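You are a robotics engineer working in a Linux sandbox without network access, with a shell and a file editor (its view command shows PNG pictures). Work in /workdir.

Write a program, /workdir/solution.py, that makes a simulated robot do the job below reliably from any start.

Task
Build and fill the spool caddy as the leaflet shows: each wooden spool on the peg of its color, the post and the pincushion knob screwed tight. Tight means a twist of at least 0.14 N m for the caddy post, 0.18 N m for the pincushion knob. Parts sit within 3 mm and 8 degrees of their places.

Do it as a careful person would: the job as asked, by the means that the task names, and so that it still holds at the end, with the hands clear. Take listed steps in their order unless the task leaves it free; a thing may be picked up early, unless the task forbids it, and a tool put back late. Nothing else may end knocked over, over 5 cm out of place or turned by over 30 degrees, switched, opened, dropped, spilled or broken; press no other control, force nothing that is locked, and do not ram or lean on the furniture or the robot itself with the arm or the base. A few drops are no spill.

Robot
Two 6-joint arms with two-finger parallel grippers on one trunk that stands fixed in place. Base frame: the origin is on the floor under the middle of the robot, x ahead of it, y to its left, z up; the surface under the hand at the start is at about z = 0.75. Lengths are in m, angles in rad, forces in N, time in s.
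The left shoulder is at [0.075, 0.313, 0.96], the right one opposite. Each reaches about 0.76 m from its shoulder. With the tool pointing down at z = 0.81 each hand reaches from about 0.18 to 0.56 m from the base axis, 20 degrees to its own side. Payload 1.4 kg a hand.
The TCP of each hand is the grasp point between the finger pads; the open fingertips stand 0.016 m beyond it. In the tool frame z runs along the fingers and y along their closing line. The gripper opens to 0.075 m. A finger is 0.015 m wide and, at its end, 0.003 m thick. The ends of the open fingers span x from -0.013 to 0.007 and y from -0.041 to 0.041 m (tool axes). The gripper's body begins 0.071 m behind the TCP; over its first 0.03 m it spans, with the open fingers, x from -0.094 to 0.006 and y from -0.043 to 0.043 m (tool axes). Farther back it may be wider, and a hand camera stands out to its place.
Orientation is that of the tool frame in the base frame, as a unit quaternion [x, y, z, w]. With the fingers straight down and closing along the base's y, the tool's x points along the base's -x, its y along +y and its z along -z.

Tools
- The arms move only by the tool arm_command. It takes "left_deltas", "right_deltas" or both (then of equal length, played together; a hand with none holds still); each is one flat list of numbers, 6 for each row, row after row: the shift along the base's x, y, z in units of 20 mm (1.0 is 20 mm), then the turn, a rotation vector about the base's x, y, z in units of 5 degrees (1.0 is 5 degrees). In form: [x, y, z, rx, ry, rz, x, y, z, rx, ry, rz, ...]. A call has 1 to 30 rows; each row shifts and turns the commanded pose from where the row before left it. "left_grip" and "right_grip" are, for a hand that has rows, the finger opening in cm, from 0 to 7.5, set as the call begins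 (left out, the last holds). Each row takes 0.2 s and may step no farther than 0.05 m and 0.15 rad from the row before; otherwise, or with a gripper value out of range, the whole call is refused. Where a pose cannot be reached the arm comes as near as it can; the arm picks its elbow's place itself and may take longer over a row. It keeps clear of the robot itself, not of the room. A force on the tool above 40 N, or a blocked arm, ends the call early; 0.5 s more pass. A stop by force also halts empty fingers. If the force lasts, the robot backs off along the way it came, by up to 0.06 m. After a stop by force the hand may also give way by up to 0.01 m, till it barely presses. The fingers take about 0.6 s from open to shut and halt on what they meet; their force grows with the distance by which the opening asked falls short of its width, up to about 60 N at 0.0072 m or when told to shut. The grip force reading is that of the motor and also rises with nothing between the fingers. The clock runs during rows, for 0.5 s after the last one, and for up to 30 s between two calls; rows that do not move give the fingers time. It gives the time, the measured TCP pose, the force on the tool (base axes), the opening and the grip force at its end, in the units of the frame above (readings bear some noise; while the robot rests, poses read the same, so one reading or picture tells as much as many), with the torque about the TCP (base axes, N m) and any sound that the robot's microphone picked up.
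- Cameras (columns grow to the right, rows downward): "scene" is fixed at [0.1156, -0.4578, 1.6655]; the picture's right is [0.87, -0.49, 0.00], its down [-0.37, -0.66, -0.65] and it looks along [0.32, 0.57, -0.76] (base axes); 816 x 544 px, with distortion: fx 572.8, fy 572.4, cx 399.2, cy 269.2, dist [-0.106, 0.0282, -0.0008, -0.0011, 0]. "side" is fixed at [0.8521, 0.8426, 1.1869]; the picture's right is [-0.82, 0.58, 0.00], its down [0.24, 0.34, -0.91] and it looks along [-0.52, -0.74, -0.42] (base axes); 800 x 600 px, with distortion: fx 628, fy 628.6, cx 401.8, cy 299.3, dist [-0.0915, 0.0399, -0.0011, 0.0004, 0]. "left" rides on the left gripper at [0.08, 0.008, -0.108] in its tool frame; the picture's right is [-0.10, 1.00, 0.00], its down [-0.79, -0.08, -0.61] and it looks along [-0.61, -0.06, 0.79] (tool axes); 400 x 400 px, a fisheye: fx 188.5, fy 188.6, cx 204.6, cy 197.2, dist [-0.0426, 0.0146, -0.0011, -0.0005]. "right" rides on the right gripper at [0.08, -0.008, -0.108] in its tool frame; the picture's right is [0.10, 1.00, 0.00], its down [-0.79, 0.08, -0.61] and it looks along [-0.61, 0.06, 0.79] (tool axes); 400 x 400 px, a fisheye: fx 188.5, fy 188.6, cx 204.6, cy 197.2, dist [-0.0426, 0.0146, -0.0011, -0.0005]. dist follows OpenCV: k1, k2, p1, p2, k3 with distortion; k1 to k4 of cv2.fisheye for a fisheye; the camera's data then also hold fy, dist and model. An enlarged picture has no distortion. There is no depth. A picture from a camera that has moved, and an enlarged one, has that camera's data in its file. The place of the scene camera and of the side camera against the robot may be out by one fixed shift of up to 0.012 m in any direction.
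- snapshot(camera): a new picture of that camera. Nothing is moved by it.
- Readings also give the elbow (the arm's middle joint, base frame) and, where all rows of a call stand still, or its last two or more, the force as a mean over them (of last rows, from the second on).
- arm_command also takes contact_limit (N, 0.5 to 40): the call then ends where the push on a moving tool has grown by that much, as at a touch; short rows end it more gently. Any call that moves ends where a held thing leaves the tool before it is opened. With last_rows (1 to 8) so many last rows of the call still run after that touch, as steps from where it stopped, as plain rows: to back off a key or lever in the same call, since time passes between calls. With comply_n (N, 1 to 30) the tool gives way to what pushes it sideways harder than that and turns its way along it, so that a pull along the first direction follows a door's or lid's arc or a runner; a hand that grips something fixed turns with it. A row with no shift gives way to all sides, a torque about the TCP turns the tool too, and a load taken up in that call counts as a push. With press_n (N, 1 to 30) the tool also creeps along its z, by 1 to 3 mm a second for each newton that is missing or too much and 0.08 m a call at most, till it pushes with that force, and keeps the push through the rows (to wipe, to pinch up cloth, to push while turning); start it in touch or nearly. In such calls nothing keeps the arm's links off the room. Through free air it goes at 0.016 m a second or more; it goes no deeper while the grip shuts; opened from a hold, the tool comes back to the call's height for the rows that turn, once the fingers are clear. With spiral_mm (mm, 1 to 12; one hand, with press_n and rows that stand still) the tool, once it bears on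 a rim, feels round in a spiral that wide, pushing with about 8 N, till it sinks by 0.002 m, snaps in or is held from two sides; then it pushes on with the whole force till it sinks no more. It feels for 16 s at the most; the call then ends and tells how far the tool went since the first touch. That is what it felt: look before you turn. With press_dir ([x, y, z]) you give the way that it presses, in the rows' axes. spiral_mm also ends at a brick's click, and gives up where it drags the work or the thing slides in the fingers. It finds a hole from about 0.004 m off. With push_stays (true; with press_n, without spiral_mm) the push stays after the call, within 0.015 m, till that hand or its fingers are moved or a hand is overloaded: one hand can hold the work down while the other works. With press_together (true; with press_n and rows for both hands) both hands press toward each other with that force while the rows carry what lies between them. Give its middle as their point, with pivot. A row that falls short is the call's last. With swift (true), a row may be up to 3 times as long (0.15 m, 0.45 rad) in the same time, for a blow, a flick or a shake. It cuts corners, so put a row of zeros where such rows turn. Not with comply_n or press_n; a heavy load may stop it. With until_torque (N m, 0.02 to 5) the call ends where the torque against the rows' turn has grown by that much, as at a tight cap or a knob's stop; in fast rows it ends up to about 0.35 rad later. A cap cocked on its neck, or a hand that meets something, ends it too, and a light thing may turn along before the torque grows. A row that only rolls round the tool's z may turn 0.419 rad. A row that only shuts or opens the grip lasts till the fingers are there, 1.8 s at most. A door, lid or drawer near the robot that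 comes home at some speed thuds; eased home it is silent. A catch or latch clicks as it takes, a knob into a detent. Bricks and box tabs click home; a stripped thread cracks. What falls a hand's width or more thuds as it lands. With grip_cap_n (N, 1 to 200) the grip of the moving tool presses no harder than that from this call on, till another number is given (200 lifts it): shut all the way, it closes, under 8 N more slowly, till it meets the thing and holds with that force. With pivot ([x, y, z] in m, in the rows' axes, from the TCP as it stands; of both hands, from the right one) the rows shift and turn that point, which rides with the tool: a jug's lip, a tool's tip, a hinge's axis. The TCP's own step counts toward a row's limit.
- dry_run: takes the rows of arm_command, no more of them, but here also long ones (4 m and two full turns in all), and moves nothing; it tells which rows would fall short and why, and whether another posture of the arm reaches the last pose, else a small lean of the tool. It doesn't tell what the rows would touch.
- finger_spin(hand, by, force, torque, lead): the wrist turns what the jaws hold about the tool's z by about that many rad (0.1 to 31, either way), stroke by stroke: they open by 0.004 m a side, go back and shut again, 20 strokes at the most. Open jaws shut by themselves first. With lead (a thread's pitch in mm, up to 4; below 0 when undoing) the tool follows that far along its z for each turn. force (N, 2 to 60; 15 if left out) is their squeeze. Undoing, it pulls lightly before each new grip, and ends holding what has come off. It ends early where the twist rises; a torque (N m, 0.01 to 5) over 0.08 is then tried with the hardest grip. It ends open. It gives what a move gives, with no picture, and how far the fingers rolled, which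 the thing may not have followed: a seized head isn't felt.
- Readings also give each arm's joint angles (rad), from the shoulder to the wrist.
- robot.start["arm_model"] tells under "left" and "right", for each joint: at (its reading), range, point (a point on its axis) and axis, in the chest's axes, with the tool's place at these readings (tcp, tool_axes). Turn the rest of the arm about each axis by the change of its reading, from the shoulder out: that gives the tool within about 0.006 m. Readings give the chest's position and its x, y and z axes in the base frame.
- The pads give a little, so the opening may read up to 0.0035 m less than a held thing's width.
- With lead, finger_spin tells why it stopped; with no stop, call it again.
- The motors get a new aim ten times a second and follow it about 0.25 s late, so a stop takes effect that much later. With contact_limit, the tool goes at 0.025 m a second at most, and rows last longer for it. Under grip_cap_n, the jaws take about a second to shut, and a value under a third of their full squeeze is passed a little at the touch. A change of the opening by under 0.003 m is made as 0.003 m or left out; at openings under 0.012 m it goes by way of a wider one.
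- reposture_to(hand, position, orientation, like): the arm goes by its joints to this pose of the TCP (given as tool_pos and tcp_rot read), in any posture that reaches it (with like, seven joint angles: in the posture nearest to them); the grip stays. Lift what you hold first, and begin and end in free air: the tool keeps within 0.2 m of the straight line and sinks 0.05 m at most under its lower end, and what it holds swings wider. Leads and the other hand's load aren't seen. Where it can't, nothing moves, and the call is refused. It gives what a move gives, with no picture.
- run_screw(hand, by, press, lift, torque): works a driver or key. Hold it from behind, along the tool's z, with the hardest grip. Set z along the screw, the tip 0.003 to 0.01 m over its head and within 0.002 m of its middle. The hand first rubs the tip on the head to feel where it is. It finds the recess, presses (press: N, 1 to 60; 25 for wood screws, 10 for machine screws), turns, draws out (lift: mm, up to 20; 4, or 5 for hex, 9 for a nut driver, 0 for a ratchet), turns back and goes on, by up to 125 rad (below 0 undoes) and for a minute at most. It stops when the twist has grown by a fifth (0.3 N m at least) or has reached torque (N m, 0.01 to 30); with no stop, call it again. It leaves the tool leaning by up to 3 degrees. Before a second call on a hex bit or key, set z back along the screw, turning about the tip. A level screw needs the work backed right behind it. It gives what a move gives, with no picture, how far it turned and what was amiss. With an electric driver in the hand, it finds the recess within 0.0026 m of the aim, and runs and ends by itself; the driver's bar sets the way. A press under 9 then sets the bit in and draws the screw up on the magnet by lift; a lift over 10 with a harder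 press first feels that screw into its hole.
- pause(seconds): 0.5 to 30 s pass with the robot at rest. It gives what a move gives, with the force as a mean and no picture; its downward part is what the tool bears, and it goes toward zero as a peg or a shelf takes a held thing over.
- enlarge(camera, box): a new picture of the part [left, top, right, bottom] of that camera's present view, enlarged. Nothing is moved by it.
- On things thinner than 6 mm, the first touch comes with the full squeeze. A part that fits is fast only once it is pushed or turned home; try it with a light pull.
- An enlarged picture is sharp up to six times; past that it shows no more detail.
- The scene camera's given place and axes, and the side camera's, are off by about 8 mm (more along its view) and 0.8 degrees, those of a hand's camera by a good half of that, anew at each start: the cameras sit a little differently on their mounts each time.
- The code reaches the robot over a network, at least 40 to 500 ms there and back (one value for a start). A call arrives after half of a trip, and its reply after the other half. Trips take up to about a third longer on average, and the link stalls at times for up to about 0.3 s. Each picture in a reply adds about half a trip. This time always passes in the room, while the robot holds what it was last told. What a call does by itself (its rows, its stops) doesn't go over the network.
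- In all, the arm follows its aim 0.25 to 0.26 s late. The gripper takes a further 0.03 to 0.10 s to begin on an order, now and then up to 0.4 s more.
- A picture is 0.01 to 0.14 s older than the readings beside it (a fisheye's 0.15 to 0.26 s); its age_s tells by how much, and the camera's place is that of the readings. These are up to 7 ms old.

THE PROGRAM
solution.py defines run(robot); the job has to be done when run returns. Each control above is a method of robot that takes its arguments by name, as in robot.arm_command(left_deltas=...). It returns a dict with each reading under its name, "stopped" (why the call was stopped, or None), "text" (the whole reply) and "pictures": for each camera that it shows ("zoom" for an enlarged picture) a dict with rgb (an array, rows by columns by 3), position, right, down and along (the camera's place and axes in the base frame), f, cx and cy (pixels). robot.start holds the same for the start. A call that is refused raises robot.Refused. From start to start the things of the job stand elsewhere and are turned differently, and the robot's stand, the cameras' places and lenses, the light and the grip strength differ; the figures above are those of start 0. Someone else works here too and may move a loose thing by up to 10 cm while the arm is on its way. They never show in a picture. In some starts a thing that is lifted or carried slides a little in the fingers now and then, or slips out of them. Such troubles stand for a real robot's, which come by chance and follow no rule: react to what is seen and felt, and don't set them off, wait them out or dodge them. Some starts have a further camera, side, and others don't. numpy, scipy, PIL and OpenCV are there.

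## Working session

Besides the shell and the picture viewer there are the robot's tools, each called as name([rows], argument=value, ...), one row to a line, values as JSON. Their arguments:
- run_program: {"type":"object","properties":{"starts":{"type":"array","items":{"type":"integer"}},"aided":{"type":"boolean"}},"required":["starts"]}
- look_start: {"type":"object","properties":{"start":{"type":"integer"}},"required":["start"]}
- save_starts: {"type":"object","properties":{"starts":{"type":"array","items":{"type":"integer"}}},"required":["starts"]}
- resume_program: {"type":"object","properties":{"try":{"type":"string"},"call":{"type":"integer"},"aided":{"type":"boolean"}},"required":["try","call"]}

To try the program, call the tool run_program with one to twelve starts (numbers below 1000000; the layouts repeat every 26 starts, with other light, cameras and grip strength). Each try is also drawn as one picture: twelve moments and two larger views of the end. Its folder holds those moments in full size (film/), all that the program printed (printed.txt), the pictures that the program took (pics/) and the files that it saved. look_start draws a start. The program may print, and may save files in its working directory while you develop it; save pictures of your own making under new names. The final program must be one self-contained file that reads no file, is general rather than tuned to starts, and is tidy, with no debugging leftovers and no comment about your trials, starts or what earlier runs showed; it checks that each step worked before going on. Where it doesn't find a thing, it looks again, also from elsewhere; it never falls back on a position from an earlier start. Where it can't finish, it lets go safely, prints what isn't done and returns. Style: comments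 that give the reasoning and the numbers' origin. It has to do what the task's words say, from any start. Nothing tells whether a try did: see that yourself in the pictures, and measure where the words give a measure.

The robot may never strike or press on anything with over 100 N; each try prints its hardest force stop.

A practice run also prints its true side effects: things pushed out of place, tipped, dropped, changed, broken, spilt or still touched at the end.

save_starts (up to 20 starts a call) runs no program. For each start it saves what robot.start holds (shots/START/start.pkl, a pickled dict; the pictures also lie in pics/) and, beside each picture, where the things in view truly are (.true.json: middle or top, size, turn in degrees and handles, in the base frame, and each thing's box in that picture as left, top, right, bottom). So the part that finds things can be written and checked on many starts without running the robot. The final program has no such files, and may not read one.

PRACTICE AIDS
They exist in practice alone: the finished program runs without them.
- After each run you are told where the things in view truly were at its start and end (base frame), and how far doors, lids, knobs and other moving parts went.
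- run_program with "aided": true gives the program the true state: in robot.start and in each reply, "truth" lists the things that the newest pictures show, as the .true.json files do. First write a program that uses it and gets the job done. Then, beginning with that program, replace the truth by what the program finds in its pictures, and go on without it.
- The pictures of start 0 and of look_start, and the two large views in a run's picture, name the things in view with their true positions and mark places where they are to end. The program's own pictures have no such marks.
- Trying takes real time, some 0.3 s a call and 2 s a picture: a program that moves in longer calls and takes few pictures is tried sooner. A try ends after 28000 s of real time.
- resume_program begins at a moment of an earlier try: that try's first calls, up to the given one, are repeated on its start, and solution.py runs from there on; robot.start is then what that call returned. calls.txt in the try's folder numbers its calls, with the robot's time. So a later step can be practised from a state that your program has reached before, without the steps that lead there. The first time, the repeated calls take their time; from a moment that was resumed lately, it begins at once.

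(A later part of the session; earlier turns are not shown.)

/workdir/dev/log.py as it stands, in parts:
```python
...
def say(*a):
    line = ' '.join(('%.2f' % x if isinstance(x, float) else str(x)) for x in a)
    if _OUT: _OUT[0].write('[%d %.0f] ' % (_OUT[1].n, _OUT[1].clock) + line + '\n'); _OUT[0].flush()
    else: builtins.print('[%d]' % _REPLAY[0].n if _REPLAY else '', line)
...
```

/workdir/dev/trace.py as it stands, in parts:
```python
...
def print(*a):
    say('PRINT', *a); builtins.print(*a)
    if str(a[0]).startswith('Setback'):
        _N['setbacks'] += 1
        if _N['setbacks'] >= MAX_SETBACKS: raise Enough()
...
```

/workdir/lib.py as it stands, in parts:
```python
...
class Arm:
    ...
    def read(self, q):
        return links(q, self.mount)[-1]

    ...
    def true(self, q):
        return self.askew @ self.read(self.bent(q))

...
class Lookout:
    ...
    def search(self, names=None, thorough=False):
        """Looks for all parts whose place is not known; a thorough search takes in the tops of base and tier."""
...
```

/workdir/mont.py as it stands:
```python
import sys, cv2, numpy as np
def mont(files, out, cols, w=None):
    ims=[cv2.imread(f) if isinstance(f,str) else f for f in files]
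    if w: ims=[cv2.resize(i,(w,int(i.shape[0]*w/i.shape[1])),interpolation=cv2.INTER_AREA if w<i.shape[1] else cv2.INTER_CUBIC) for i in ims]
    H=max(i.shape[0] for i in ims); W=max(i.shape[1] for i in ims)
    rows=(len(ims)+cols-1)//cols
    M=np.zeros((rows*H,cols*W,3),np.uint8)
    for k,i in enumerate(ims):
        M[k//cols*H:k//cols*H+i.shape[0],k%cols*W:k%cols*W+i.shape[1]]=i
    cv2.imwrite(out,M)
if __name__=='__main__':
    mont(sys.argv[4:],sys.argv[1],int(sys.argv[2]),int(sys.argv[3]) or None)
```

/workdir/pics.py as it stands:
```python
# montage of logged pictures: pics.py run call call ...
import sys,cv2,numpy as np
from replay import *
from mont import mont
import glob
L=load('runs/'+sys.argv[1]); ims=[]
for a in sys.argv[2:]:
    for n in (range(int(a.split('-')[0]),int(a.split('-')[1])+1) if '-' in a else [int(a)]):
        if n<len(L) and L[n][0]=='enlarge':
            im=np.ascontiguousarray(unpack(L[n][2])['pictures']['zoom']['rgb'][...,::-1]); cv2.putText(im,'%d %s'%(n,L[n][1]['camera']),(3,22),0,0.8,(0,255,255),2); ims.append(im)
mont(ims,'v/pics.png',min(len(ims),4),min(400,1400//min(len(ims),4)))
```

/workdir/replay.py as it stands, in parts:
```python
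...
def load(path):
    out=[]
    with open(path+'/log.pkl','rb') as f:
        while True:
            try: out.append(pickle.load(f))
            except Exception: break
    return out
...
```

```bash
cd /workdir && python3 - <<'E'
from replay import *
import numpy as np
L=load('runs/027_start10')
print(L[291][2]['text'][-600:])
for n in range(690,703):
    name,k,r=L[n]; print(n,name,k.get('camera'),k.get('right_grip'),r.get('right_tool_pos'),r.get('right_opening'),r.get('right_joint angles'),[(t['centre'],t['tilt']) for t in r.get('truth',[]) if 'knob' in t['name']])
E
python3 pics.py 027_start10 691 692 696-702; ./sy 027 10 686 790 150
```

```text
 hand out of reach, approached as far as the arm can: row 3 (row 3: the arm would meet the robot's body; short by 0.007 m and 0.0 rad)
right_tool_pos: [0.276, -0.4041, 1.0491]
right_tcp_rot: [-0.219, 0.942, 0.046, 0.249]
right_force: [-0.6, -0.7, 0.4]
right_moment: [-0.02, -0.02, -0.03]
right_opening: 0.0745
right_finger_force: 0.0
right_joint angles: [-0.599, -0.271, 0.0, 1.791, 1.33, 1.143, -0.991]
right_elbow: [0.018, -0.272, 1.214]
left joints allow a turn about the tool's z of: [0.0, -2.094]
chest position: [-0.0, -0.0, 0.96]
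chest axes: [[1.0, 0.0, 0.0], [0.0, 1.0, 0.0], [0.0, 0.0, 1.0]]
690 arm_command None 6.0 [0.7438, -0.1725, 0.8156] 0.06 [0.199, 1.299, 0.0, 0.682, 0.192, 1.618, -0.045] [([0.745, -0.172, 0.772], 0)]
691 enlarge right None None None None [([0.745, -0.172, 0.772], 0)]
692 enlarge scene None None None None [([0.745, -0.172, 0.772], 0)]
693 arm_command None None [0.7432, -0.1752, 0.7709] 0.06 [0.194, 1.375, 0.0, 0.705, 0.096, 1.614, -0.051] [([0.745, -0.172, 0.772], 0)]
694 arm_command None 3.6899999999999995 [0.7436, -0.1749, 0.7713] 0.0371 [0.194, 1.375, 0.0, 0.709, 0.091, 1.609, -0.051] [([0.756, -0.168, 0.772], 0)]
695 arm_command None None [0.7464, -0.1747, 0.8198] 0.0371 [0.194, 1.307, 0.0, 0.653, 0.211, 1.609, -0.051] [([0.756, -0.168, 0.772], 0)]
696 arm_command None None [0.2739, -0.4049, 1.041] 0.0371 [-0.599, -0.26, 0.0, 1.812, 1.325, 1.15, -0.997] [([0.756, -0.168, 0.772], 0)]
697 enlarge scene None None None None [([0.756, -0.168, 0.772], 0)]
698 enlarge scene None None None None [([0.756, -0.168, 0.772], 0)]
699 enlarge scene None None None None [([0.756, -0.168, 0.772], 0)]
700 enlarge scene None None None None [([0.756, -0.168, 0.772], 0)]
701 enlarge scene None None None None [([0.756, -0.168, 0.772], 0)]
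702 arm_command None None [0.2732, -0.4047, 1.0404] 0.0371 [-0.602, -0.26, 0.0, 1.813, 1.328, 1.148, -0.998] [([0.756, -0.168, 0.772], 0)]
[690 1140] plan knob [757 -160 772] t0 right cost 10.72 seat pitch 60 open 60 q [0.2 1.39 -0.88 0.11 -0.05 -0.04]
[693 1176] hover [0.09 -3.05 0.] [757 -163 772] t0 ok
[694 1179] down err [0.21 1.21 2.27] F [-0.1 0.3 3.]
[695 1181] PRINT Setback: the fingers missed the pincushion knob.
[702 1188] plan bobbin [335 20 756] t0 left cost 1.71 seat pitch 40 open 35 q [-0.81 0.45 0.83 -0.41 -0.06 0.02]
[704 1200] hover [0.29 0.65 0.] [335 20 756] t0 ok
[705 1204] down err [1.97 -1.05 1.73] F [1.2 0. 3.7]
[708 1207] held [-0.09 0.07 -1.42] swing 0.3 open 19.1/11.6 sup 0.72
[710 1212] held [0.14 0.07 -0.31] swing 0.1 open 19.1/11.6 sup 0.67
[712 1212] gauge [1.67 1.21 27.22] lean [-0.19 -0.31 0.] ++ sup 0.73
[715 1215] gauge [1.2 0.43 19.79] lean [-0.1 0.08 0.] ++ sup 0.73
[719 1224] enter OK 6:0.4@6 2:0.3@-4 W:0.4@-10
[726 1229] inspect [0.37 0.11 -0.05] lean [0.03 -0.27 0.] ++++ sup
[726 1229] plan bobbin [475 -196 765] t0 right cost 1.79 seat pitch 40 open 35 q [0.26 0.53 0.62 -0.18 -0.08 0.01]
[731 1240] hover [3.64 -1.15 0.] [479 -197 765] t0 ok
[732 1248] down err [0.37 1.27 0.07] F [0.1 1.6 3.1]
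[735 1252] held [0.13 -0.13 3.17] swing 1.0 open 19.1/11.6 sup 0.69
[737 1257] held [0.06 -0.03 -0.04] swing 0.3 open 19.1/11.6 sup 0.75
[738 1257] gauge [-0.42 1.96 28.17] lean [0.02 -0.21 0.] + sup 0.79
[740 1260] gauge [0.76 0.25 23.11] lean [0.13 0.01 0.] + sup 0.81
[745 1268] enter OK 236:1.2@7 23:0.4@8 2:0.5@8 2:0.2@5 2:0.1@-4
[751 1273] inspect [0.52 -0.04 -0.05] lean [-0.02 -0.35 0.] +++ sup
[751 1273] plan bobbin [528 -197 765] t0 left cost 1.96 seat pitch 50 open 35 q [-0.83 1.25 -0.71 0.15 -0.06 -0.]
[756 1290] hover [0.01 -1.22 0.] [528 -198 765] t0 ok
[757 1294] down err [0.34 -1.07 1.25] F [1.4 -0.7 2.8]
[760 1298] held [-0.53 0.06 -0.94] swing 0.5 open 19.4/11.6 sup 0.66
[762 1303] held [-0.11 0. 0.23] swing 0.2 open 19.4/11.6 sup 0.65
[764 1303] gauge [-2.35 7.1 30.77] lean [0.75 2.95 0.] ++ sup 0.61
[767 1306] gauge [-1.97 1.08 21.05] lean [-0.54 1.18 0.] ++ sup 0.61
[770 1309] gauge [-0.79 2.47 22.19] lean [0.46 0.51 0.] ++ sup 0.57
[777 1321] enter OK 236:2.4@6 23:2.1@5 23:1.2@4 3:1.1@4 36:1.0@4 3:0.9@4 2:1.3@-5
[784 1326] inspect [13.14 0.5 -0.07] lean [-0.09 -0. 0.] ++++ sup
[784 1326] PRINT Setback: the bobbin does not sit right.
[784 1326] ENOUGH
[784 1326] real time 2230.01
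```

View /workdir/v/pics.png

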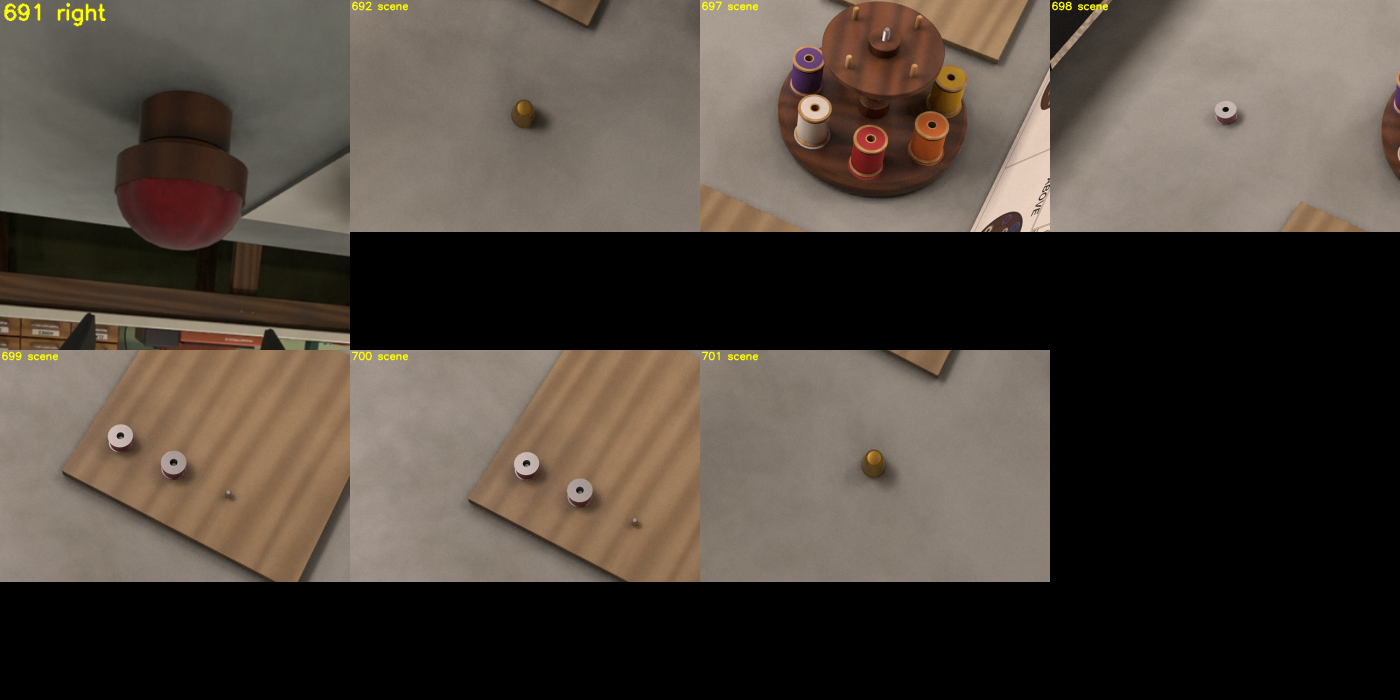

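```bash
cd /workdir; ./sy 027 9 576 900 150 | grep -B3 "does not get down" | cut -c1-150; ./sy 027 1 0 200 150 | grep -B3 "does not get down"
```

```text
[750 1367] plan purple [443 505 765] t90 left cost 0.88 seat pitch -35 open 44 q [0.15 0.81 0.25 0.4 0.61 1.73]
[752 1382] hover [11.08 4.27 0.] [454 509 765] t90 ok
[753 1385] down err [5.62 1.8 28.26] F [-4.6 0.1 14.9]
[753 1385] PRINT Setback: the hand does not get down to the purple spool.
--
[791 1449] plan blue [736 409 770] t0 left cost 1.65 seat pitch 55 open 44 q [0.23 1.27 -0.75 0.1 -0.32 0.24]
[794 1456] hover [0. 0. 0.] [736 409 770] t0 ok
[795 1462] down err [0.74 0.56 5.25] F [1.4 1.8 3.6]
[795 1462] PRINT Setback: the hand does not get down to the blue spool.
[143 94] plan post [361 305 764] t91 left cost 0.69 seat pitch -25 open 44 q [0.07 0.95 -0.12 1.14 -0.06 -0.14]
[149 172] hover [-0.88 -0.06 1.4] [360 305 766] t89 ok
[150 177] down err [2.54 0.3 14.94] F [-0.7 0.5 9.3]
[150 177] PRINT Setback: the hand does not get down to the caddy post.
```

```bash
cd /workdir && cat > t32.py <<'E'
# for every planned grasp that was descended to: camera clearance by the model, and the z error
import sys,re,glob,pickle
from lib import *
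import lib
rows=[]
for d in sorted(glob.glob('runs/02[4-7]_start*')):
    try: txt=open(d+'/say.txt').read().split('\n')
    except: continue
    plan=None
    for l in txt:
        m=re.search(r'plan (\w+) \[\s*(-?\d+)\s+(-?\d+)\s+(\d+)\] t(\d+) (\w+) cost ([\d.]+) (\w+).*pitch (-?\d+)',l)
        if m: plan=m.groups() if m.group(8)!='spin' else None
        m=re.search(r'down err \[\s*(\S+)\s+(\S+)\s+(\S+?)\s*\] F \[\s*(\S+)\s+(\S+)\s+(\S+?)\s*\]',l)
        if m and plan:
            if int(plan[8])>=50: print(d[5:],plan[:5],'cost',plan[6],'pitch',plan[8],'dz',m.group(3),'Fz',m.group(6))
            plan=None
E
python3 t32.py
```

```text
024_start0 ('red', '778', '339', '768', '0') cost 2.91 pitch 64 dz 1.81 Fz 3.3
024_start12 ('bobbin', '696', '250', '765', '0') cost 2.05 pitch 50 dz -1.21 Fz 2.3
024_start12 ('bobbin', '712', '250', '765', '0') cost 2.42 pitch 50 dz 3.41 Fz 3.
024_start12 ('bobbin', '728', '251', '765', '0') cost 2.04 pitch 56 dz 1.59 Fz 3.2
024_start12 ('bobbin', '731', '251', '765', '0') cost 2.44 pitch 50 dz 3.1 Fz 2.4
024_start12 ('bobbin', '734', '250', '765', '0') cost 2.34 pitch 52 dz 0.38 Fz 3.3
024_start12 ('bobbin', '696', '96', '765', '0') cost 2.02 pitch 50 dz 3.27 Fz 3.1
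024_start13 ('blue', '497', '358', '774', '90') cost 2.93 pitch 55 dz -4.98 Fz 3.8
024_start2 ('post', '605', '440', '765', '92') cost 2.44 pitch 50 dz 1.04 Fz 2.6
024_start3 ('white', '400', '0', '770', '0') cost 2.51 pitch 50 dz 21.04 Fz 8.3
024_start4 ('knob', '769', '-226', '772', '0') cost 6.49 pitch 56 dz -4.63 Fz 2.9
024_start5 ('bobbin', '482', '-251', '765', '0') cost 2.80 pitch 58 dz -0.15 Fz 4.4
024_start7 ('post', '589', '450', '773', '91') cost 2.68 pitch 50 dz 2.66 Fz 2.8
024_start7 ('knob', '689', '-148', '772', '0') cost 0.29 pitch 50 dz 1.21 Fz 2.2
024_start8 ('blue', '709', '378', '770', '0') cost 0.72 pitch 50 dz 15.04 Fz 6.2
024_start8 ('tier', '500', '-56', '769', '0') cost 0.41 pitch 55 dz -1.08 Fz 3.6
026_start7 ('post', '589', '450', '773', '91') cost 2.68 pitch 50 dz 2.16 Fz 2.9
027_start1 ('bobbin', '446', '-274', '756', '0') cost 2.78 pitch 52 dz -1.14 Fz 2.9
027_start1 ('thimble', '705', '-131', '760', '0') cost 2.10 pitch 50 dz 3.64 Fz 3.6
027_start10 ('purple', '396', '161', '765', '90') cost 2.26 pitch 50 dz 0.36 Fz 3.
027_start10 ('tier', '509', '-97', '769', '0') cost 0.28 pitch 50 dz 1.2 Fz 4.
027_start10 ('knob', '757', '-160', '772', '0') cost 10.72 pitch 60 dz 2.27 Fz 3.
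027_start10 ('bobbin', '528', '-197', '765', '0') cost 1.96 pitch 50 dz 1.25 Fz 2.8
027_start11 ('bobbin', '440', '-236', '765', '0') cost 1.88 pitch 50 dz 2.46 Fz 3.7
027_start12 ('bobbin', '697', '250', '765', '0') cost 3.00 pitch 52 dz 1.02 Fz 2.4
027_start12 ('bobbin', '703', '245', '765', '0') cost 2.34 pitch 50 dz 2.03 Fz 3.1
027_start12 ('bobbin', '719', '249', '765', '0') cost 3.33 pitch 50 dz -1.46 Fz 2.7
027_start12 ('bobbin', '696', '97', '765', '0') cost 2.50 pitch 52 dz 2.85 Fz 3.6
027_start12 ('bobbin', '711', '96', '765', '0') cost 2.51 pitch 52 dz 0.76 Fz 4.1
027_start12 ('bobbin', '716', '95', '765', '0') cost 5.87 pitch 50 dz -0.96 Fz 3.4
027_start12 ('bobbin', '710', '-6', '760', '90') cost 7.49 pitch 56 dz 2.21 Fz 3.1
027_start13 ('orange', '725', '488', '770', '0') cost 0.72 pitch 55 dz 0.91 Fz 3.3
027_start13 ('knob', '753', '-108', '772', '0') cost 2.64 pitch 60 dz 2.09 Fz 3.5
027_start13 ('bobbin', '464', '-150', '765', '0') cost 1.89 pitch 50 dz 0.33 Fz 5.
027_start13 ('bobbin', '410', '92', '756', '0') cost 2.01 pitch 50 dz 2.16 Fz 3.8
027_start13 ('bobbin', '514', '-133', '765', '0') cost 2.86 pitch 52 dz 1.49 Fz 4.2
027_start13 ('thimble', '517', '-203', '760', '0') cost 2.64 pitch 56 dz 1.34 Fz 3.9
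027_start13 ('thimble', '553', '150', '868', '0') cost 2.80 pitch 62 dz 2.4 Fz 2.8
027_start14 ('orange', '627', '-219', '760', '29') cost 3.14 pitch 50 dz 1.27 Fz 3.1
027_start14 ('orange', '592', '-170', '784', '29') cost 1.14 pitch 55 dz 0.78 Fz 2.8
027_start14 ('orange', '593', '-171', '784', '29') cost 3.31 pitch 50 dz 1.25 Fz 3.2
027_start14 ('blue', '370', '320', '770', '0') cost 0.70 pitch 55 dz 3.56 Fz 2.3
027_start2 ('bobbin', '511', '-207', '765', '0') cost 2.42 pitch 50 dz 1.91 Fz 3.4
027_start2 ('thimble', '716', '-255', '760', '0') cost 1.49 pitch 50 dz 2.56 Fz 3.3
027_start4 ('knob', '769', '-226', '772', '0') cost 5.72 pitch 58 dz -3.22 Fz 3.1
027_start4 ('bobbin', '514', '-294', '765', '0') cost 3.41 pitch 56 dz 1.15 Fz 3.7
027_start4 ('bobbin', '531', '-198', '765', '0') cost 3.79 pitch 52 dz 0.2 Fz 3.5
027_start4 ('thimble', '463', '3', '867', '0') cost 1.81 pitch 65 dz -0.34 Fz 3.6
027_start4 ('thimble', '463', '4', '867', '0') cost 2.04 pitch 52 dz 1.49 Fz 4.3
027_start6 ('post', '410', '219', '765', '92') cost 2.28 pitch 50 dz 0.96 Fz 4.2
027_start6 ('blue', '705', '344', '770', '0') cost 0.49 pitch 50 dz 2.27 Fz 3.
027_start6 ('knob', '758', '-217', '772', '0') cost 0.59 pitch 55 dz -2.7 Fz 3.7
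027_start6 ('bobbin', '508', '-341', '756', '0') cost 2.19 pitch 50 dz 1.78 Fz 3.4
027_start6 ('bobbin', '524', '-345', '756', '0') cost 2.52 pitch 50 dz 1.75 Fz 4.3
027_start6 ('bobbin', '512', '-204', '765', '0') cost 2.54 pitch 50 dz 1.43 Fz 3.9
027_start6 ('thimble', '635', '-1', '760', '0') cost 2.48 pitch 50 dz 0.8 Fz 4.
027_start6 ('thimble', '541', '77', '867', '0') cost 3.60 pitch 58 dz -1.28 Fz 2.6
027_start7 ('post', '589', '450', '773', '91') cost 2.68 pitch 50 dz 1.78 Fz 2.6
027_start7 ('post', '595', '451', '773', '91') cost 2.99 pitch 50 dz -0.73 Fz 2.3
027_start7 ('knob', '689', '-148', '772', '0') cost 0.48 pitch 55 dz 1.14 Fz 2.7
027_start7 ('bobbin', '512', '-105', '765', '0') cost 2.34 pitch 56 dz -0.72 Fz 4.5
027_start7 ('thimble', '301', '211', '760', '0') cost 2.24 pitch 50 dz 1.17 Fz 4.
027_start9 ('yellow', '651', '396', '765', '90') cost 3.07 pitch 50 dz 3.47 Fz 3.7
027_start9 ('white', '591', '-207', '774', '27') cost 2.41 pitch 60 dz 0.82 Fz 2.9
027_start9 ('white', '613', '-127', '755', '51') cost 3.03 pitch 52 dz 2.06 Fz 3.1
027_start9 ('blue', '736', '409', '770', '0') cost 1.65 pitch 55 dz 5.25 Fz 3.6
```

```bash
cd /workdir && ls shots | tr '\n' ' '; python3 - <<'E'
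import json,glob,numpy as np
seen={}
for d in glob.glob('shots/*'):
    s=int(d.split('/')[1]); 
    for f in glob.glob(d+'/**/*.true.json',recursive=True):
        J=json.load(open(f)); J=J if isinstance(J,list) else J.get('things',J)
        for t in J:
            if 'board' in t['name'] or 'base' in t['name'] or 'leaflet' in t['name']: continue
            c=t.get('centre')
            if c: seen[(s,t['name'],tuple(c))]=t.get('tilt')
rows=[]
for (s,n,c),tilt in seen.items():
    d=min(np.hypot(c[0]-0.06,c[1]-y) for y in(0.3,-0.3)); d3=min(np.linalg.norm(np.array(c)-[0.075,y,0.96]) for y in (0.313,-0.313))
    rows.append((round(d,3),round(d3,3),s,s%26,n,c,tilt))
for r in sorted(rows)[::-1][:28]: print(r)
E
```

```text
0 1 10 11 12 13 14 15 2 3 4 5 6 7 8 9 (np.float64(0.721), np.float64(0.731), 14, 14, 'pincushion knob', (0.781, -0.304, 0.772), 0)
(np.float64(0.718), np.float64(0.731), 13, 13, 'pincushion knob', (0.752, -0.11, 0.772), 0)
(np.float64(0.711), np.float64(0.723), 4, 4, 'pincushion knob', (0.768, -0.232, 0.772), 0)
(np.float64(0.709), np.float64(0.719), 3, 3, 'orange wooden spool', (0.768, 0.338, 0.77), 0)
(np.float64(0.707), np.float64(0.727), 12, 12, 'pink-wound steel bobbin', (0.709, -0.019, 0.76), 90)
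(np.float64(0.706), np.float64(0.718), 6, 6, 'pincushion knob', (0.761, -0.218, 0.772), 0)
(np.float64(0.702), np.float64(0.711), 9, 9, 'blue wooden spool', (0.753, 0.41, 0.77), 0)
(np.float64(0.697), np.float64(0.71), 10, 10, 'pincushion knob', (0.745, -0.172, 0.772), 0)
(np.float64(0.69), np.float64(0.699), 13, 13, 'orange wooden spool', (0.725, 0.485, 0.77), 0)
(np.float64(0.685), np.float64(0.699), 9, 9, 'pincushion knob', (0.729, -0.154, 0.772), 0)
(np.float64(0.68), np.float64(0.698), 1, 1, 'brass thimble', (0.718, -0.128, 0.761), 0)
(np.float64(0.671), np.float64(0.689), 12, 12, 'pink-wound steel bobbin', (0.695, 0.083, 0.765), 0)
(np.float64(0.661), np.float64(0.677), 2, 2, 'brass thimble', (0.719, -0.254, 0.761), 0)
(np.float64(0.657), np.float64(0.672), 15, 15, 'pincushion knob', (0.706, -0.18, 0.772), 0)
(np.float64(0.653), np.float64(0.664), 8, 8, 'blue wooden spool', (0.708, 0.378, 0.77), 0)
(np.float64(0.652), np.float64(0.667), 7, 7, 'pincushion knob', (0.694, -0.149, 0.772), 0)
(np.float64(0.65), np.float64(0.669), 5, 5, 'brass thimble', (0.697, -0.17, 0.761), 0)
(np.float64(0.649), np.float64(0.672), 6, 6, 'brass thimble', (0.637, -0.003, 0.761), 0)
(np.float64(0.645), np.float64(0.658), 6, 6, 'blue wooden spool', (0.704, 0.341, 0.77), 0)
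(np.float64(0.64), np.float64(0.652), 0, 0, 'red wooden spool', (0.697, 0.357, 0.77), 0)
(np.float64(0.639), np.float64(0.655), 12, 12, 'pink-wound steel bobbin', (0.696, 0.242, 0.765), 0)
(np.float64(0.634), np.float64(0.648), 5, 5, 'caddy post', (0.69, 0.374, 0.764), 91)
(np.float64(0.628), np.float64(0.65), 8, 8, 'pink-wound steel bobbin', (0.632, -0.041, 0.765), 0)
(np.float64(0.621), np.float64(0.635), 4, 4, 'blue wooden spool', (0.681, 0.319, 0.77), 0)
(np.float64(0.618), np.float64(0.629), 9, 9, 'red wooden spool', (0.648, 0.49, 0.77), 0)
(np.float64(0.617), np.float64(0.639), 5, 5, 'pink-wound steel bobbin', (0.624, -0.05, 0.765), 0)
(np.float64(0.602), np.float64(0.621), 12, 12, 'upper caddy tier', (0.639, 0.136, 0.769), 0)
(np.float64(0.601), np.float64(0.614), 2, 2, 'orange wooden spool', (0.654, 0.392, 0.77), 0)
```

```bash
cd /workdir && for s in 4 6; do echo == $s; a=$(grep -m1 "plan thimble" runs/027_start$s/say.txt | sed 's/^\[\([0-9]*\) .*/\1/'); ./sy 027 $s $a 1900 125 | grep -v "held \[\|hover\|down err\|search" | head -34; done
```

```text
== 4
[768 1365] inspect [0.55 0.06 -0.1] lean [0.2 -0.21 0.] ++ sup
[768 1365] plan thimble [591 -295 769] t0 right cost 0.76 seat pitch 40 open 33 q [0.02 0.78 0.13 -0.04 -0.05 0.]
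[777 1383] gauge [0.22 -0.87 27.86] lean [-0.16 0.13 0.] + sup 0.90
[779 1386] gauge [0.6 -1.06 20.8] lean [-0.22 0.06 0.] + sup 0.92
[781 1389] enter OK 236:0.3@3 2:0.2@-5
[787 1394] inspect [2.98 0.43 -0.08] lean [0.26 0.66 0.] +++ sup
[787 1394] PRINT Setback: the thimble does not sit right.
[791 1401] plan thimble [463 4 867] t1 right cost 1.62 seat pitch 45 open 33 q [0.61 0.47 0.25 0.08 0.15 -0.2]
[800 1428] gauge [1.27 -0.07 28.82] lean [-0.01 -0.43 0.] + sup 0.95
[802 1431] gauge [2.42 -1.04 20.82] lean [-0.2 -0.54 0.] + sup 0.90
[804 1434] enter OK 36:0.3@6 2:0.2@-4
[810 1438] inspect [2.97 -0.68 -0.08] lean [-0.06 0.37 0.] +++ sup
[810 1438] PRINT Setback: the thimble does not sit right.
[814 1446] plan thimble [463 3 867] t0 right cost 1.81 seat pitch 65 open 33 q [0.64 0.42 0.65 -0.64 0.02 -0.03]
[823 1474] gauge [-1.79 0.08 27.83] lean [-1.68 -4.71 0.] + sup 0.71
[825 1477] gauge [5.84 -0.49 23.34] lean [3.06 -6.35 0.] + sup 0.75
[827 1479] gauge [0.44 -0.32 23.13] lean [-0.63 7.28 0.] + sup 0.60
[829 1482] gauge [-1.67 -1.25 23.88] lean [-0.65 -2.31 0.] + sup 0.78
[836 1492] enter OK 236:1.0@4 3:1.0@7 3:1.0@7 3:1.2@7 36:0.9@6 3:0.6@6 2:0.8@-6
[842 1497] inspect [3.41 0.56 -0.1] lean [0.37 -0.2 0.] +++ sup
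[842 1497] PRINT Setback: the thimble does not sit right.
[846 1505] plan thimble [463 4 867] t0 right cost 2.04 seat pitch 52 open 33 q [0.7 0.4 0.42 -0.16 -0.17 0.1]
[858 1534] gauge [1.2 -0.13 27.68] lean [0.05 1.6 0.] +++ sup 0.82
[861 1538] gauge [1.6 -1.35 21.79] lean [-0.53 1. 0.] ++ sup 0.74
[864 1542] enter OK 26:0.7@3 56:0.6@3 2:0.6@-6
[870 1547] inspect [1.25 -2.57 -0.09] lean [-0.24 -0.08 0.] +++ sup
[870 1547] PRINT Setback: the thimble does not sit right.
[874 1555] plan thimble [463 1 867] t0 right cost 1.82 seat pitch 40 open 33 q [0.58 0.53 0.09 0.3 0.26 -0.38]
[883 1580] gauge [0.08 -0.72 27.36] lean [0.23 -0.49 0.] + sup 0.94
[885 1583] gauge [2.17 -1.47 21.21] lean [0.27 -0.41 0.] + sup 0.87
[887 1586] enter OK 26:0.0@3 2:0.1@-6
[893 1591] inspect [3.14 -1.13 -0.07] lean [-0.07 0.13 0.] +++ sup
[893 1591] PRINT Setback: the thimble does not sit right.
[909 1599] plan thimble [463 3 867] t0 right cost 1.40 seat pitch 40 open 33 q [0.61 0.51 0.13 0.24 0.13 -0.21]
== 6
[786 1431] inspect [0.37 0.23 0.01] lean [0.19 -0.25 0.] ++ sup
[786 1431] plan thimble [635 -1 760] t0 right cost 2.49 spin 90 pitch 50 open 33 q [0.42 1.12 -0.44 0.01 0.32 -0.35]
[795 1461] stroke 94 0.00 caddy 90.4 off [0.46 0.69] [-16.0, 135.0, 163.0, 133.0]
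[796 1466] plan thimble [635 -1 760] t0 right cost 2.48 seat pitch 50 open 33 q [0.42 1.12 -0.44 0.01 0.32 -0.35]
[808 1491] gauge [-1.88 -0.93 27.45] lean [-0.04 2.96 0.] ++ sup 0.82
[811 1494] gauge [3.71 -1.17 23.12] lean [0.36 -0.57 0.] ++ sup 0.82
[814 1497] gauge [-2.72 -3.81 22.52] lean [-0.73 0.38 0.] ++ sup 0.79
[817 1500] gauge [-0.96 -0.96 12.6] lean [1.04 -0.34 0.] ++ sup 0.90
[820 1503] gauge [0.84 0.06 17.22] lean [0.62 0.75 0.] ++ sup 0.96
[823 1506] gauge [0.31 -2.88 24.1] lean [-0.27 -0.07 0.] ++ sup 0.91
[832 1521] enter OK 25:0.9@1 23:0.5@1 2:1.7@4 23:0.0@0 2:0.2@1 2:0.3@1 2:0.1@-3 W:3.7@-12
[837 1526] inspect [3.45 -1.41 0.] lean [-0.12 0.03 0.] ++ sup
[837 1526] PRINT Setback: the thimble does not sit right.
[841 1534] plan thimble [541 77 867] t0 right cost 3.60 seat pitch 58 open 33 q [0.49 0.98 -0.58 0.46 0.82 -0.82]
[851 1558] gauge [-0.9 -2. 30.24] lean [-0.44 -0.15 0.] ++ sup 0.91
[854 1561] gauge [-0.27 0.45 20.68] lean [0.8 -0.21 0.] ++ sup 0.93
[861 1572] enter OK 23:0.2@8 2:0.4@7 2:0.5@7 2:0.5@7 2:0.5@6 2:0.5@6 2:0.3@-5
[866 1576] inspect [-0.03 -0.27 1.13] lean [-0.01 1.52 0.] ++ sup
[875 1604] stroke 78 0.00 caddy 74.7 off [1.1 3.33] [-92.0, 60.0, 88.0, 57.0]
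[890 1615] PRINT The caddy is built and filled.
[890 1615] real time 2656.77
```

```bash
cd /workdir && cat > t33.py <<'E'
from replay import *
import numpy as np,sys
def show(run,arm,word,lo,hi):
    L=load('runs/'+run)
    for n in range(lo,hi):
        name,k,r=L[n]
        if name=='enlarge': continue
        print(n,len(k.get(arm+'_deltas',[]))//6,k.get(arm+'_grip',''),r.get(arm+'_tool_pos'),r.get(arm+'_opening'),r.get(arm+'_force'),[(t['centre'],t['tilt']) for t in r.get('truth',[]) if word in t['name']])
if __name__=='__main__':
    for i in range(3,len(sys.argv),3): show(sys.argv[1],sys.argv[2],sys.argv[i],int(sys.argv[i+1]),int(sys.argv[i+2])); print()
E
python3 t33.py 027_start4 right thimble 777 785 thimble 800 808 thimble 883 891;  python3 t33.py 027_start6 right thimble 829 836 thimble 859 865
```

```text
777 7  [0.4616, -0.0028, 0.9005] 0.0152 [-0.3, 0.2, 3.2] [([0.463, -0.001, 0.888], 1)]
779 4  [0.4619, -0.0015, 0.8967] 0.0152 [-1.1, -0.1, -1.8] [([0.463, 0.0, 0.884], 1)]
780 5  [0.4608, -0.0021, 0.889] 0.0152 [0.3, -0.7, 0.0] [([0.462, -0.001, 0.876], 2)]
781 4  [0.4595, 0.0017, 0.8803] 0.0152 [0.6, 0.6, 4.7] [([0.463, 0.001, 0.868], 1)]
782 3 2.52 [0.4586, 0.0025, 0.8789] 0.0252 [1.6, 0.3, 3.1] [([0.463, 0.001, 0.868], 0)]
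783 6  [0.4615, -0.0021, 0.9266] 0.0252 [-1.2, 0.8, -4.7] [([0.463, 0.001, 0.868], 0)]

800 7  [0.4621, -0.0021, 0.9015] 0.0148 [0.1, 1.2, 3.9] [([0.464, 0.0, 0.888], 0)]
802 4  [0.4616, -0.0017, 0.9018] 0.0148 [-1.1, -0.8, -0.9] [([0.464, 0.001, 0.888], 0)]
803 5  [0.4601, -0.0023, 0.8905] 0.0148 [-0.6, -0.1, 0.0] [([0.462, 0.0, 0.877], 1)]
804 4  [0.4601, -0.0, 0.8815] 0.0148 [2.3, 0.2, 3.2] [([0.464, 0.0, 0.868], 0)]
805 3 2.52 [0.4604, 0.0001, 0.8813] 0.0248 [0.3, 0.3, 3.8] [([0.464, 0.0, 0.868], 0)]
806 6  [0.4616, -0.0035, 0.928] 0.0248 [-2.2, -0.5, -4.5] [([0.464, 0.0, 0.868], 0)]

883 7  [0.4632, -0.0023, 0.9011] 0.0152 [-0.2, 1.0, 2.7] [([0.464, 0.0, 0.889], 0)]
885 4  [0.4619, -0.0014, 0.8972] 0.0152 [-1.0, 0.2, -0.9] [([0.463, 0.0, 0.884], 1)]
886 5  [0.461, -0.0018, 0.8886] 0.0152 [-0.4, 1.8, -0.1] [([0.462, 0.0, 0.875], 2)]
887 4  [0.4609, 0.0002, 0.8804] 0.0152 [1.1, 1.0, 4.3] [([0.464, 0.0, 0.868], 0)]
888 3 2.52 [0.4611, 0.0001, 0.8794] 0.0252 [0.1, -1.1, 2.3] [([0.464, 0.0, 0.868], 0)]
889 6  [0.4633, -0.0043, 0.9267] 0.0252 [-0.9, 0.1, -4.2] [([0.464, 0.0, 0.868], 0)]

829 5  [0.5408, 0.0723, 0.9015] 0.0139 [-0.5, -0.5, 0.1] [([0.54, 0.073, 0.877], 1)]
830 12  [0.5367, 0.0693, 0.8897] 0.0139 [-0.3, -1.0, 4.0] [([0.537, 0.069, 0.868], 2)]
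831 4  [0.5373, 0.0699, 0.8937] 0.0139 [-6.4, -3.8, -1.0] [([0.537, 0.07, 0.87], 2)]
832 4  [0.541, 0.0748, 0.893] 0.0139 [12.5, 5.7, -0.8] [([0.542, 0.074, 0.868], 1)]
833 3 2.52 [0.5414, 0.0746, 0.8926] 0.0249 [11.9, 4.9, -0.7] [([0.542, 0.074, 0.868], 0)]
834 6  [0.5396, 0.0736, 0.9372] 0.0249 [-1.6, -1.1, -5.3] [([0.542, 0.074, 0.868], 0)]

859 4  [0.5411, 0.0699, 0.9103] 0.0139 [-5.3, -2.2, -2.1] [([0.542, 0.073, 0.887], 1)]
860 5  [0.5408, 0.0694, 0.8991] 0.0139 [-7.8, -3.6, -2.5] [([0.541, 0.073, 0.876], 1)]
861 4  [0.5393, 0.0731, 0.8926] 0.0139 [10.8, 5.3, -1.3] [([0.542, 0.074, 0.868], 1)]
862 3 2.52 [0.5398, 0.0732, 0.8916] 0.0249 [10.9, 5.1, -1.6] [([0.542, 0.074, 0.868], 0)]
863 6  [0.5382, 0.0722, 0.9365] 0.0249 [-0.8, -0.7, -4.5] [([0.542, 0.074, 0.868], 0)]
```

```bash
cd /workdir && for s in 13 7 12 4; do echo == $s; a=$(grep -m1 "plan bobbin" runs/027_start$s/say.txt | sed 's/^\[\([0-9]*\) .*/\1/'); b=$(grep -m1 "plan thimble" runs/027_start$s/say.txt | sed 's/^\[\([0-9]*\) .*/\1/'); ./sy 027 $s $a ${b:-1900} 112 | grep -v "held \[\|hover\|down err\|search\|stroke" | sed 's/^\[\([0-9]*\) [0-9]*\]/\1/; s/ open .*q / q/; s/ lean/ L/' | awk '/plan/{if(bad)printf "%s",buf; buf="";bad=0} {buf=buf $0 "\n"} /PRINT/{bad=1} END{if(bad)printf "%s",buf}' | head -40; done
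```

```text
== 13
617 plan bobbin [464 -150 765] t0 right cost 1.89 seat pitch 50 q[0.36 0.49 0.85 -0.65 -0.01 0.0
629 gauge [1.1 -2.2 27.27] L [0.01 -0.39 0.] + sup 0.86
631 gauge [1.04 0.21 22.74] L [0.17 0.06 0.] + sup 0.85
639 enter BLOCKED 236:0.6@6 3:0.6@6 3:0.6@6 2:0.6@0 W:0.8@-1 W:2.8@-1
641 gauge [-0.62 -0.31 22.59] L [1.78 9.32 0.] + sup 0.83
643 gauge [-8.3 -1.05 23.34] L [-1.68 1.87 0.] + sup 0.55
646 gauge [-3.61 -2.86 18.45] L [1.26 0.15 0.] ++ sup 0.63
648 gauge [-0.93 0.69 16.33] L [0.06 2.14 0.] + sup 0.61
650 gauge [0.11 -1.3 16.37] L [-0.27 1.3 0.] + sup 0.61
652 gauge [-1.87 -0.55 17.3] L [0.55 1.47 0.] + sup 0.62
653 PRINT Setback: the bobbin cannot be lined up with its peg.
== 7
681 plan bobbin [547 -166 760] t89 right cost 2.12 seat pitch 0 q[0.17 1.06 -0.51 0.99 0.03 1.75
695 gauge NONE +
695 PRINT Setback: the bobbin is not to be seen in the hand.
818 plan bobbin [512 -105 765] t0 right cost 2.34 seat pitch 56 q[0.42 0.65 0.65 -0.74 -0.04 -0.
828 gauge [0.98 2.37 22.38] L [0.54 0.69 0.] + sup 0.83
830 gauge [1.57 0.71 20.75] L [0.51 0.47 0.] + sup 0.85
837 enter OK 36:1.0@16 256:1.9@1 236:0.5@11 2:3.9@2 23:1.7@25 23:1.6@-4 2:3.4@-5
842 wiggled down
843 gauge NONE +
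846 GONE bobbin [526 140 862] t0
846 PRINT Setback: the bobbin does not sit right.
881 plan bobbin [755 677 762] t54 NONE
881 PRINT Setback: no hand can get at the bobbin.
884 GONE bobbin [755 677 762] t54
917 plan bobbin [761 686 761] t40 NONE
917 PRINT Setback: no hand can get at the bobbin.
920 GONE bobbin [761 686 761] t40
953 plan bobbin [781 710 759] t24 NONE
953 PRINT Setback: no hand can get at the bobbin.
956 GONE bobbin [781 710 759] t24
988 plan bobbin [751 673 762] t57 NONE
988 PRINT Setback: no hand can get at the bobbin.
991 GONE bobbin [751 673 762] t57
== 12
620 plan bobbin [697 250 765] t0 left cost 3.00 seat pitch 52 q[0.08 1.3 -0.86 0.49 -0.75 0.72]
627 PRINT Setback: the fingers missed the bobbin.
642 plan bobbin [703 245 765] t0 left cost 2.34 seat pitch 50 q[-0.19 1.23 -0.69 0.32 0.47 -0.5]
648 PRINT Setback: the fingers missed the bobbin.
663 plan bobbin [719 249 765] t0 left cost 3.33 seat pitch 50 q[-0.15 1.27 -0.74 0.25 0.32 -0.32
673 gauge [-13.53 -1.04 28.87] L [-1.13 1.97 0.] + sup 0.66
675 gauge [-4.33 -6.04 16.22] L [-1.15 3.6 0.] + sup 0.41
677 gauge [-3.09 -0.17 15.04] L [-1.39 -2.49 0.] + sup 0.72
679 gauge [-4.18 -1.75 16.56] L [-0.33 -1.06 0.] + sup 0.76
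681 gauge [-1.61 -2.75 16.13] L [-0.84 -1.08 0.] + sup 0.72
683 gauge [-1.59 -2.11 16.46] L [-1.02 -1.02 0.] + sup 0.74
684 PRINT Setback: the bobbin cannot be lined up with its peg.
768 plan bobbin [696 97 765] t0 left cost 2.50 seat pitch 52 q[-0.4 1.27 -0.76 0.25 0.39 -0.37]
774 PRINT Setback: the fingers missed the bobbin.
788 plan bobbin [711 96 765] t0 left cost 2.51 seat pitch 52 q[-0.25 1.27 -0.74 0.16 -0.27 0.18]
795 PRINT Setback: the fingers missed the bobbin.
876 plan bobbin [240 280 760] t90 left cost 2.46 seat pitch -35 q[-0.05 0.82 0.34 1.05 -0.09 -0.
879 PRINT Setback: the hand does not get down to the bobbin.
884 plan bobbin [242 282 760] t90 left cost 3.51 seat pitch -5 q[-0.06 0.34 0.85 0.5 -0.06 -0.07
894 gauge [-1.11 1.38 27.34] L [-0.11 -1.29 0.] + sup 0.68
896 gauge [-0.23 -1.33 19.23] L [0.03 -1.98 0.] + sup 0.60
898 gauge [-0.17 -1.65 19.08] L [-0.19 -2.45 0.] + sup 0.73
900 gauge [-5.25 -1.83 17.6] L [-0.29 -4.27 0.] + sup 0.79
902 gauge [-0.37 1.98 17.77] L [-0.06 -7.65 0.] + sup 0.54
904 gauge [-1.22 1.52 17.76] L [-0.52 -4.91 0.] + sup 0.58
905 PRINT Setback: the bobbin cannot be lined up with its peg.
== 4
591 plan bobbin [444 -282 765] t0 right cost 1.77 seat pitch 40 q[0.08 0.41 0.85 -0.38 -0.09 0.0
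603 gauge [0.52 0.07 28.08] L [0.04 -0.24 0.] + sup 0.75
605 gauge [-5.52 -1.77 22.77] L [-2.03 6.31 0.] + sup 0.46
607 gauge [0.46 -1.48 21.63] L [0.33 3. 0.] + sup 0.48
609 gauge [-2.24 -0.61 20.56] L [-1.02 2.38 0.] + sup 0.47
611 gauge [-1.25 -1.46 18.99] L [1.52 1.87 0.] + sup 0.44
622 enter BLOCKED 236:1.4@2 3:1.1@2 3:1.3@2 3:1.2@2 3:1.3@2 3:1.4@2 2:1.5@2 W:1.3@1 W:1.3@0
624 gauge [-1.7 -2.28 19.9] L [0.56 1.24 0.] + sup 0.50
626 gauge [-2.22 -1.43 18.62] L [-0.28 1.71 0.] + sup 0.49
628 gauge [-0.7 1.64 18.] L [3.04 2.63 0.] + sup 0.50
630 gauge [-2.55 0.24 19.68] L [1.04 1.2 0.] + sup 0.39
641 enter BLOCKED 236:2.2@2 3:2.7@2 3:3.4@3 23:2.1@1 3:2.1@2 36:1.9@2 2:1.8@1 W:2.0@1 W:1.7@-0
643 gauge [-4.4 0.89 19.35] L [2.43 3.27 0.] + sup 0.43
645 gauge [-8.32 -1.07 17.86] L [-2.82 3.3 0.] + sup 0.47
647 gauge [-2.13 -5.06 14.14] L [-1.66 1.98 0.] + sup 0.42
649 gauge [-6.56 -3.65 16.84] L [-1.96 1.33 0.] + sup 0.44
651 gauge [-3.1 -1.85 15.01] L [-1.01 1.93 0.] + sup 0.55
653 gauge [-4.09 0.83 16.17] L [3.81 1.29 0.] + sup 0.53
654 PRINT Setback: the bobbin cannot be lined up with its peg.
726 plan bobbin [514 -294 765] t0 right cost 3.41 seat pitch 56 q[0.03 0.58 0.82 -0.8 -0.07 0.]
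734 PRINT Setback: the bobbin sits badly in the hand.
```

```bash
cd /workdir && python3 - <<'E'
from replay import *
L=load('runs/027_start14'); last=None
for n,(name,k,r) in enumerate(L):
    for t in r.get('truth',[]):
        if 'orange' in t['name'] and (last is None or max(abs(a-b) for a,b in zip(last,t['centre']))>0.002):
            last=t['centre']; print(n,name,[a for a in k if 'delt' in a or a=='camera'],t['centre'],t['tilt'],r.get('left_tool_pos'))
E
./sy 027 14 171 335 130 | grep "plan\|PRINT\|hover\|down err"; python3 pics.py 027_start4 602 604 606 610 623 629 644 650
```

```text
0 start [] [0.502, 0.38, 0.77] 0 [0.2724, 0.447, 0.964]
302 arm_command ['left_deltas'] [0.493, 0.377, 0.77] 0 [0.494, 0.3656, 0.7769]
303 arm_command ['left_deltas'] [0.496, 0.379, 0.814] 0 [0.4965, 0.3667, 0.8239]
305 arm_command ['left_deltas'] [0.586, 0.137, 0.937] 55 [0.5737, 0.1207, 0.9353]
306 arm_command ['left_deltas'] [0.547, -0.088, 0.88] 88 [0.5329, -0.1021, 0.8782]
310 arm_command ['left_deltas'] [0.548, -0.089, 0.872] 88 [0.5344, -0.1036, 0.8695]
315 arm_command ['left_deltas'] [0.547, -0.089, 0.864] 88 [0.5344, -0.1015, 0.8625]
316 arm_command ['left_deltas'] [0.544, -0.087, 0.854] 87 [0.5306, -0.0997, 0.8499]
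318 arm_command ['left_deltas'] [0.544, -0.088, 0.836] 88 [0.5301, -0.1019, 0.8338]
319 arm_command ['left_deltas'] [0.543, -0.092, 0.824] 90 [0.5328, -0.1035, 0.836]
386 arm_command ['left_deltas'] [0.538, -0.091, 0.824] 90 [0.4776, -0.0743, 0.8413]
861 arm_command ['left_deltas'] [0.538, -0.088, 0.824] 90 [0.4846, 0.0374, 0.8369]
945 arm_command ['right_deltas'] [0.636, -0.089, 0.764] 90 [0.2721, 0.4052, 1.0414]
[171 119] plan post [532 356 764] t91 left cost 3.73 stage [0.4 0.08] t0 pitch 35 open 44 q [0.01 0.77 0.06 0.34 0.5 -0.98]
[179 275] hover [0.65 1.14 0.02] [532 357 764] t91 REPLAN
[179 275] plan post [532 357 764] t91 left cost 4.16 stage [0.4 0.08] t0 pitch 40 open 44 q [0. 0.78 0.08 0.26 0.58 -0.96]
[187 304] hover [0.3 -0.18 -0.05] [533 357 764] t91 ok
[188 313] down err [1.38 0.02 1.11] F [0.8 0.7 2.8]
[195 332] down err [0.54 -0.03 1.42] F [0.5 -0.1 3.5]
[197 336] plan post [400 80 805] t0 left cost 0.03 seat pitch 40 open 44 q [-0.6 0.31 0.78 -0.31 0.01 -0.02]
[204 348] hover [5.07 -0.76 0.] [405 79 805] t0 ok
[205 358] down err [1.43 0.22 1.01] F [1.9 0.2 4.4]
[230 404] down err [-0.41 1.24 0.11] F [-1.2 2.1 2.1]
[284 568] plan green [495 342 765] t90 left cost 2.25 spin 45 pitch -35 open 53 q [0.45 0.94 -0.05 0.69 -0.64 -1.35]
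[287 580] down err [1.63 -1.23 1.79] F [1.2 0.3 3.4]
[293 593] plan green [495 342 765] t90 left cost 2.23 seat pitch -35 open 53 q [0.45 0.94 -0.05 0.69 -0.64 -1.35]
[301 604] hover [-2.47 4.42 0.04] [492 347 765] t90 ok
[302 614] down err [-1.72 -0.72 -2.27] F [-3.8 -0.6 2.6]
[323 654] plan yellow [520 224 779] t0 left cost 0.41 seat pitch 40 open 44 q [-0.33 0.69 0.13 0.36 0.61 -1.06]
```

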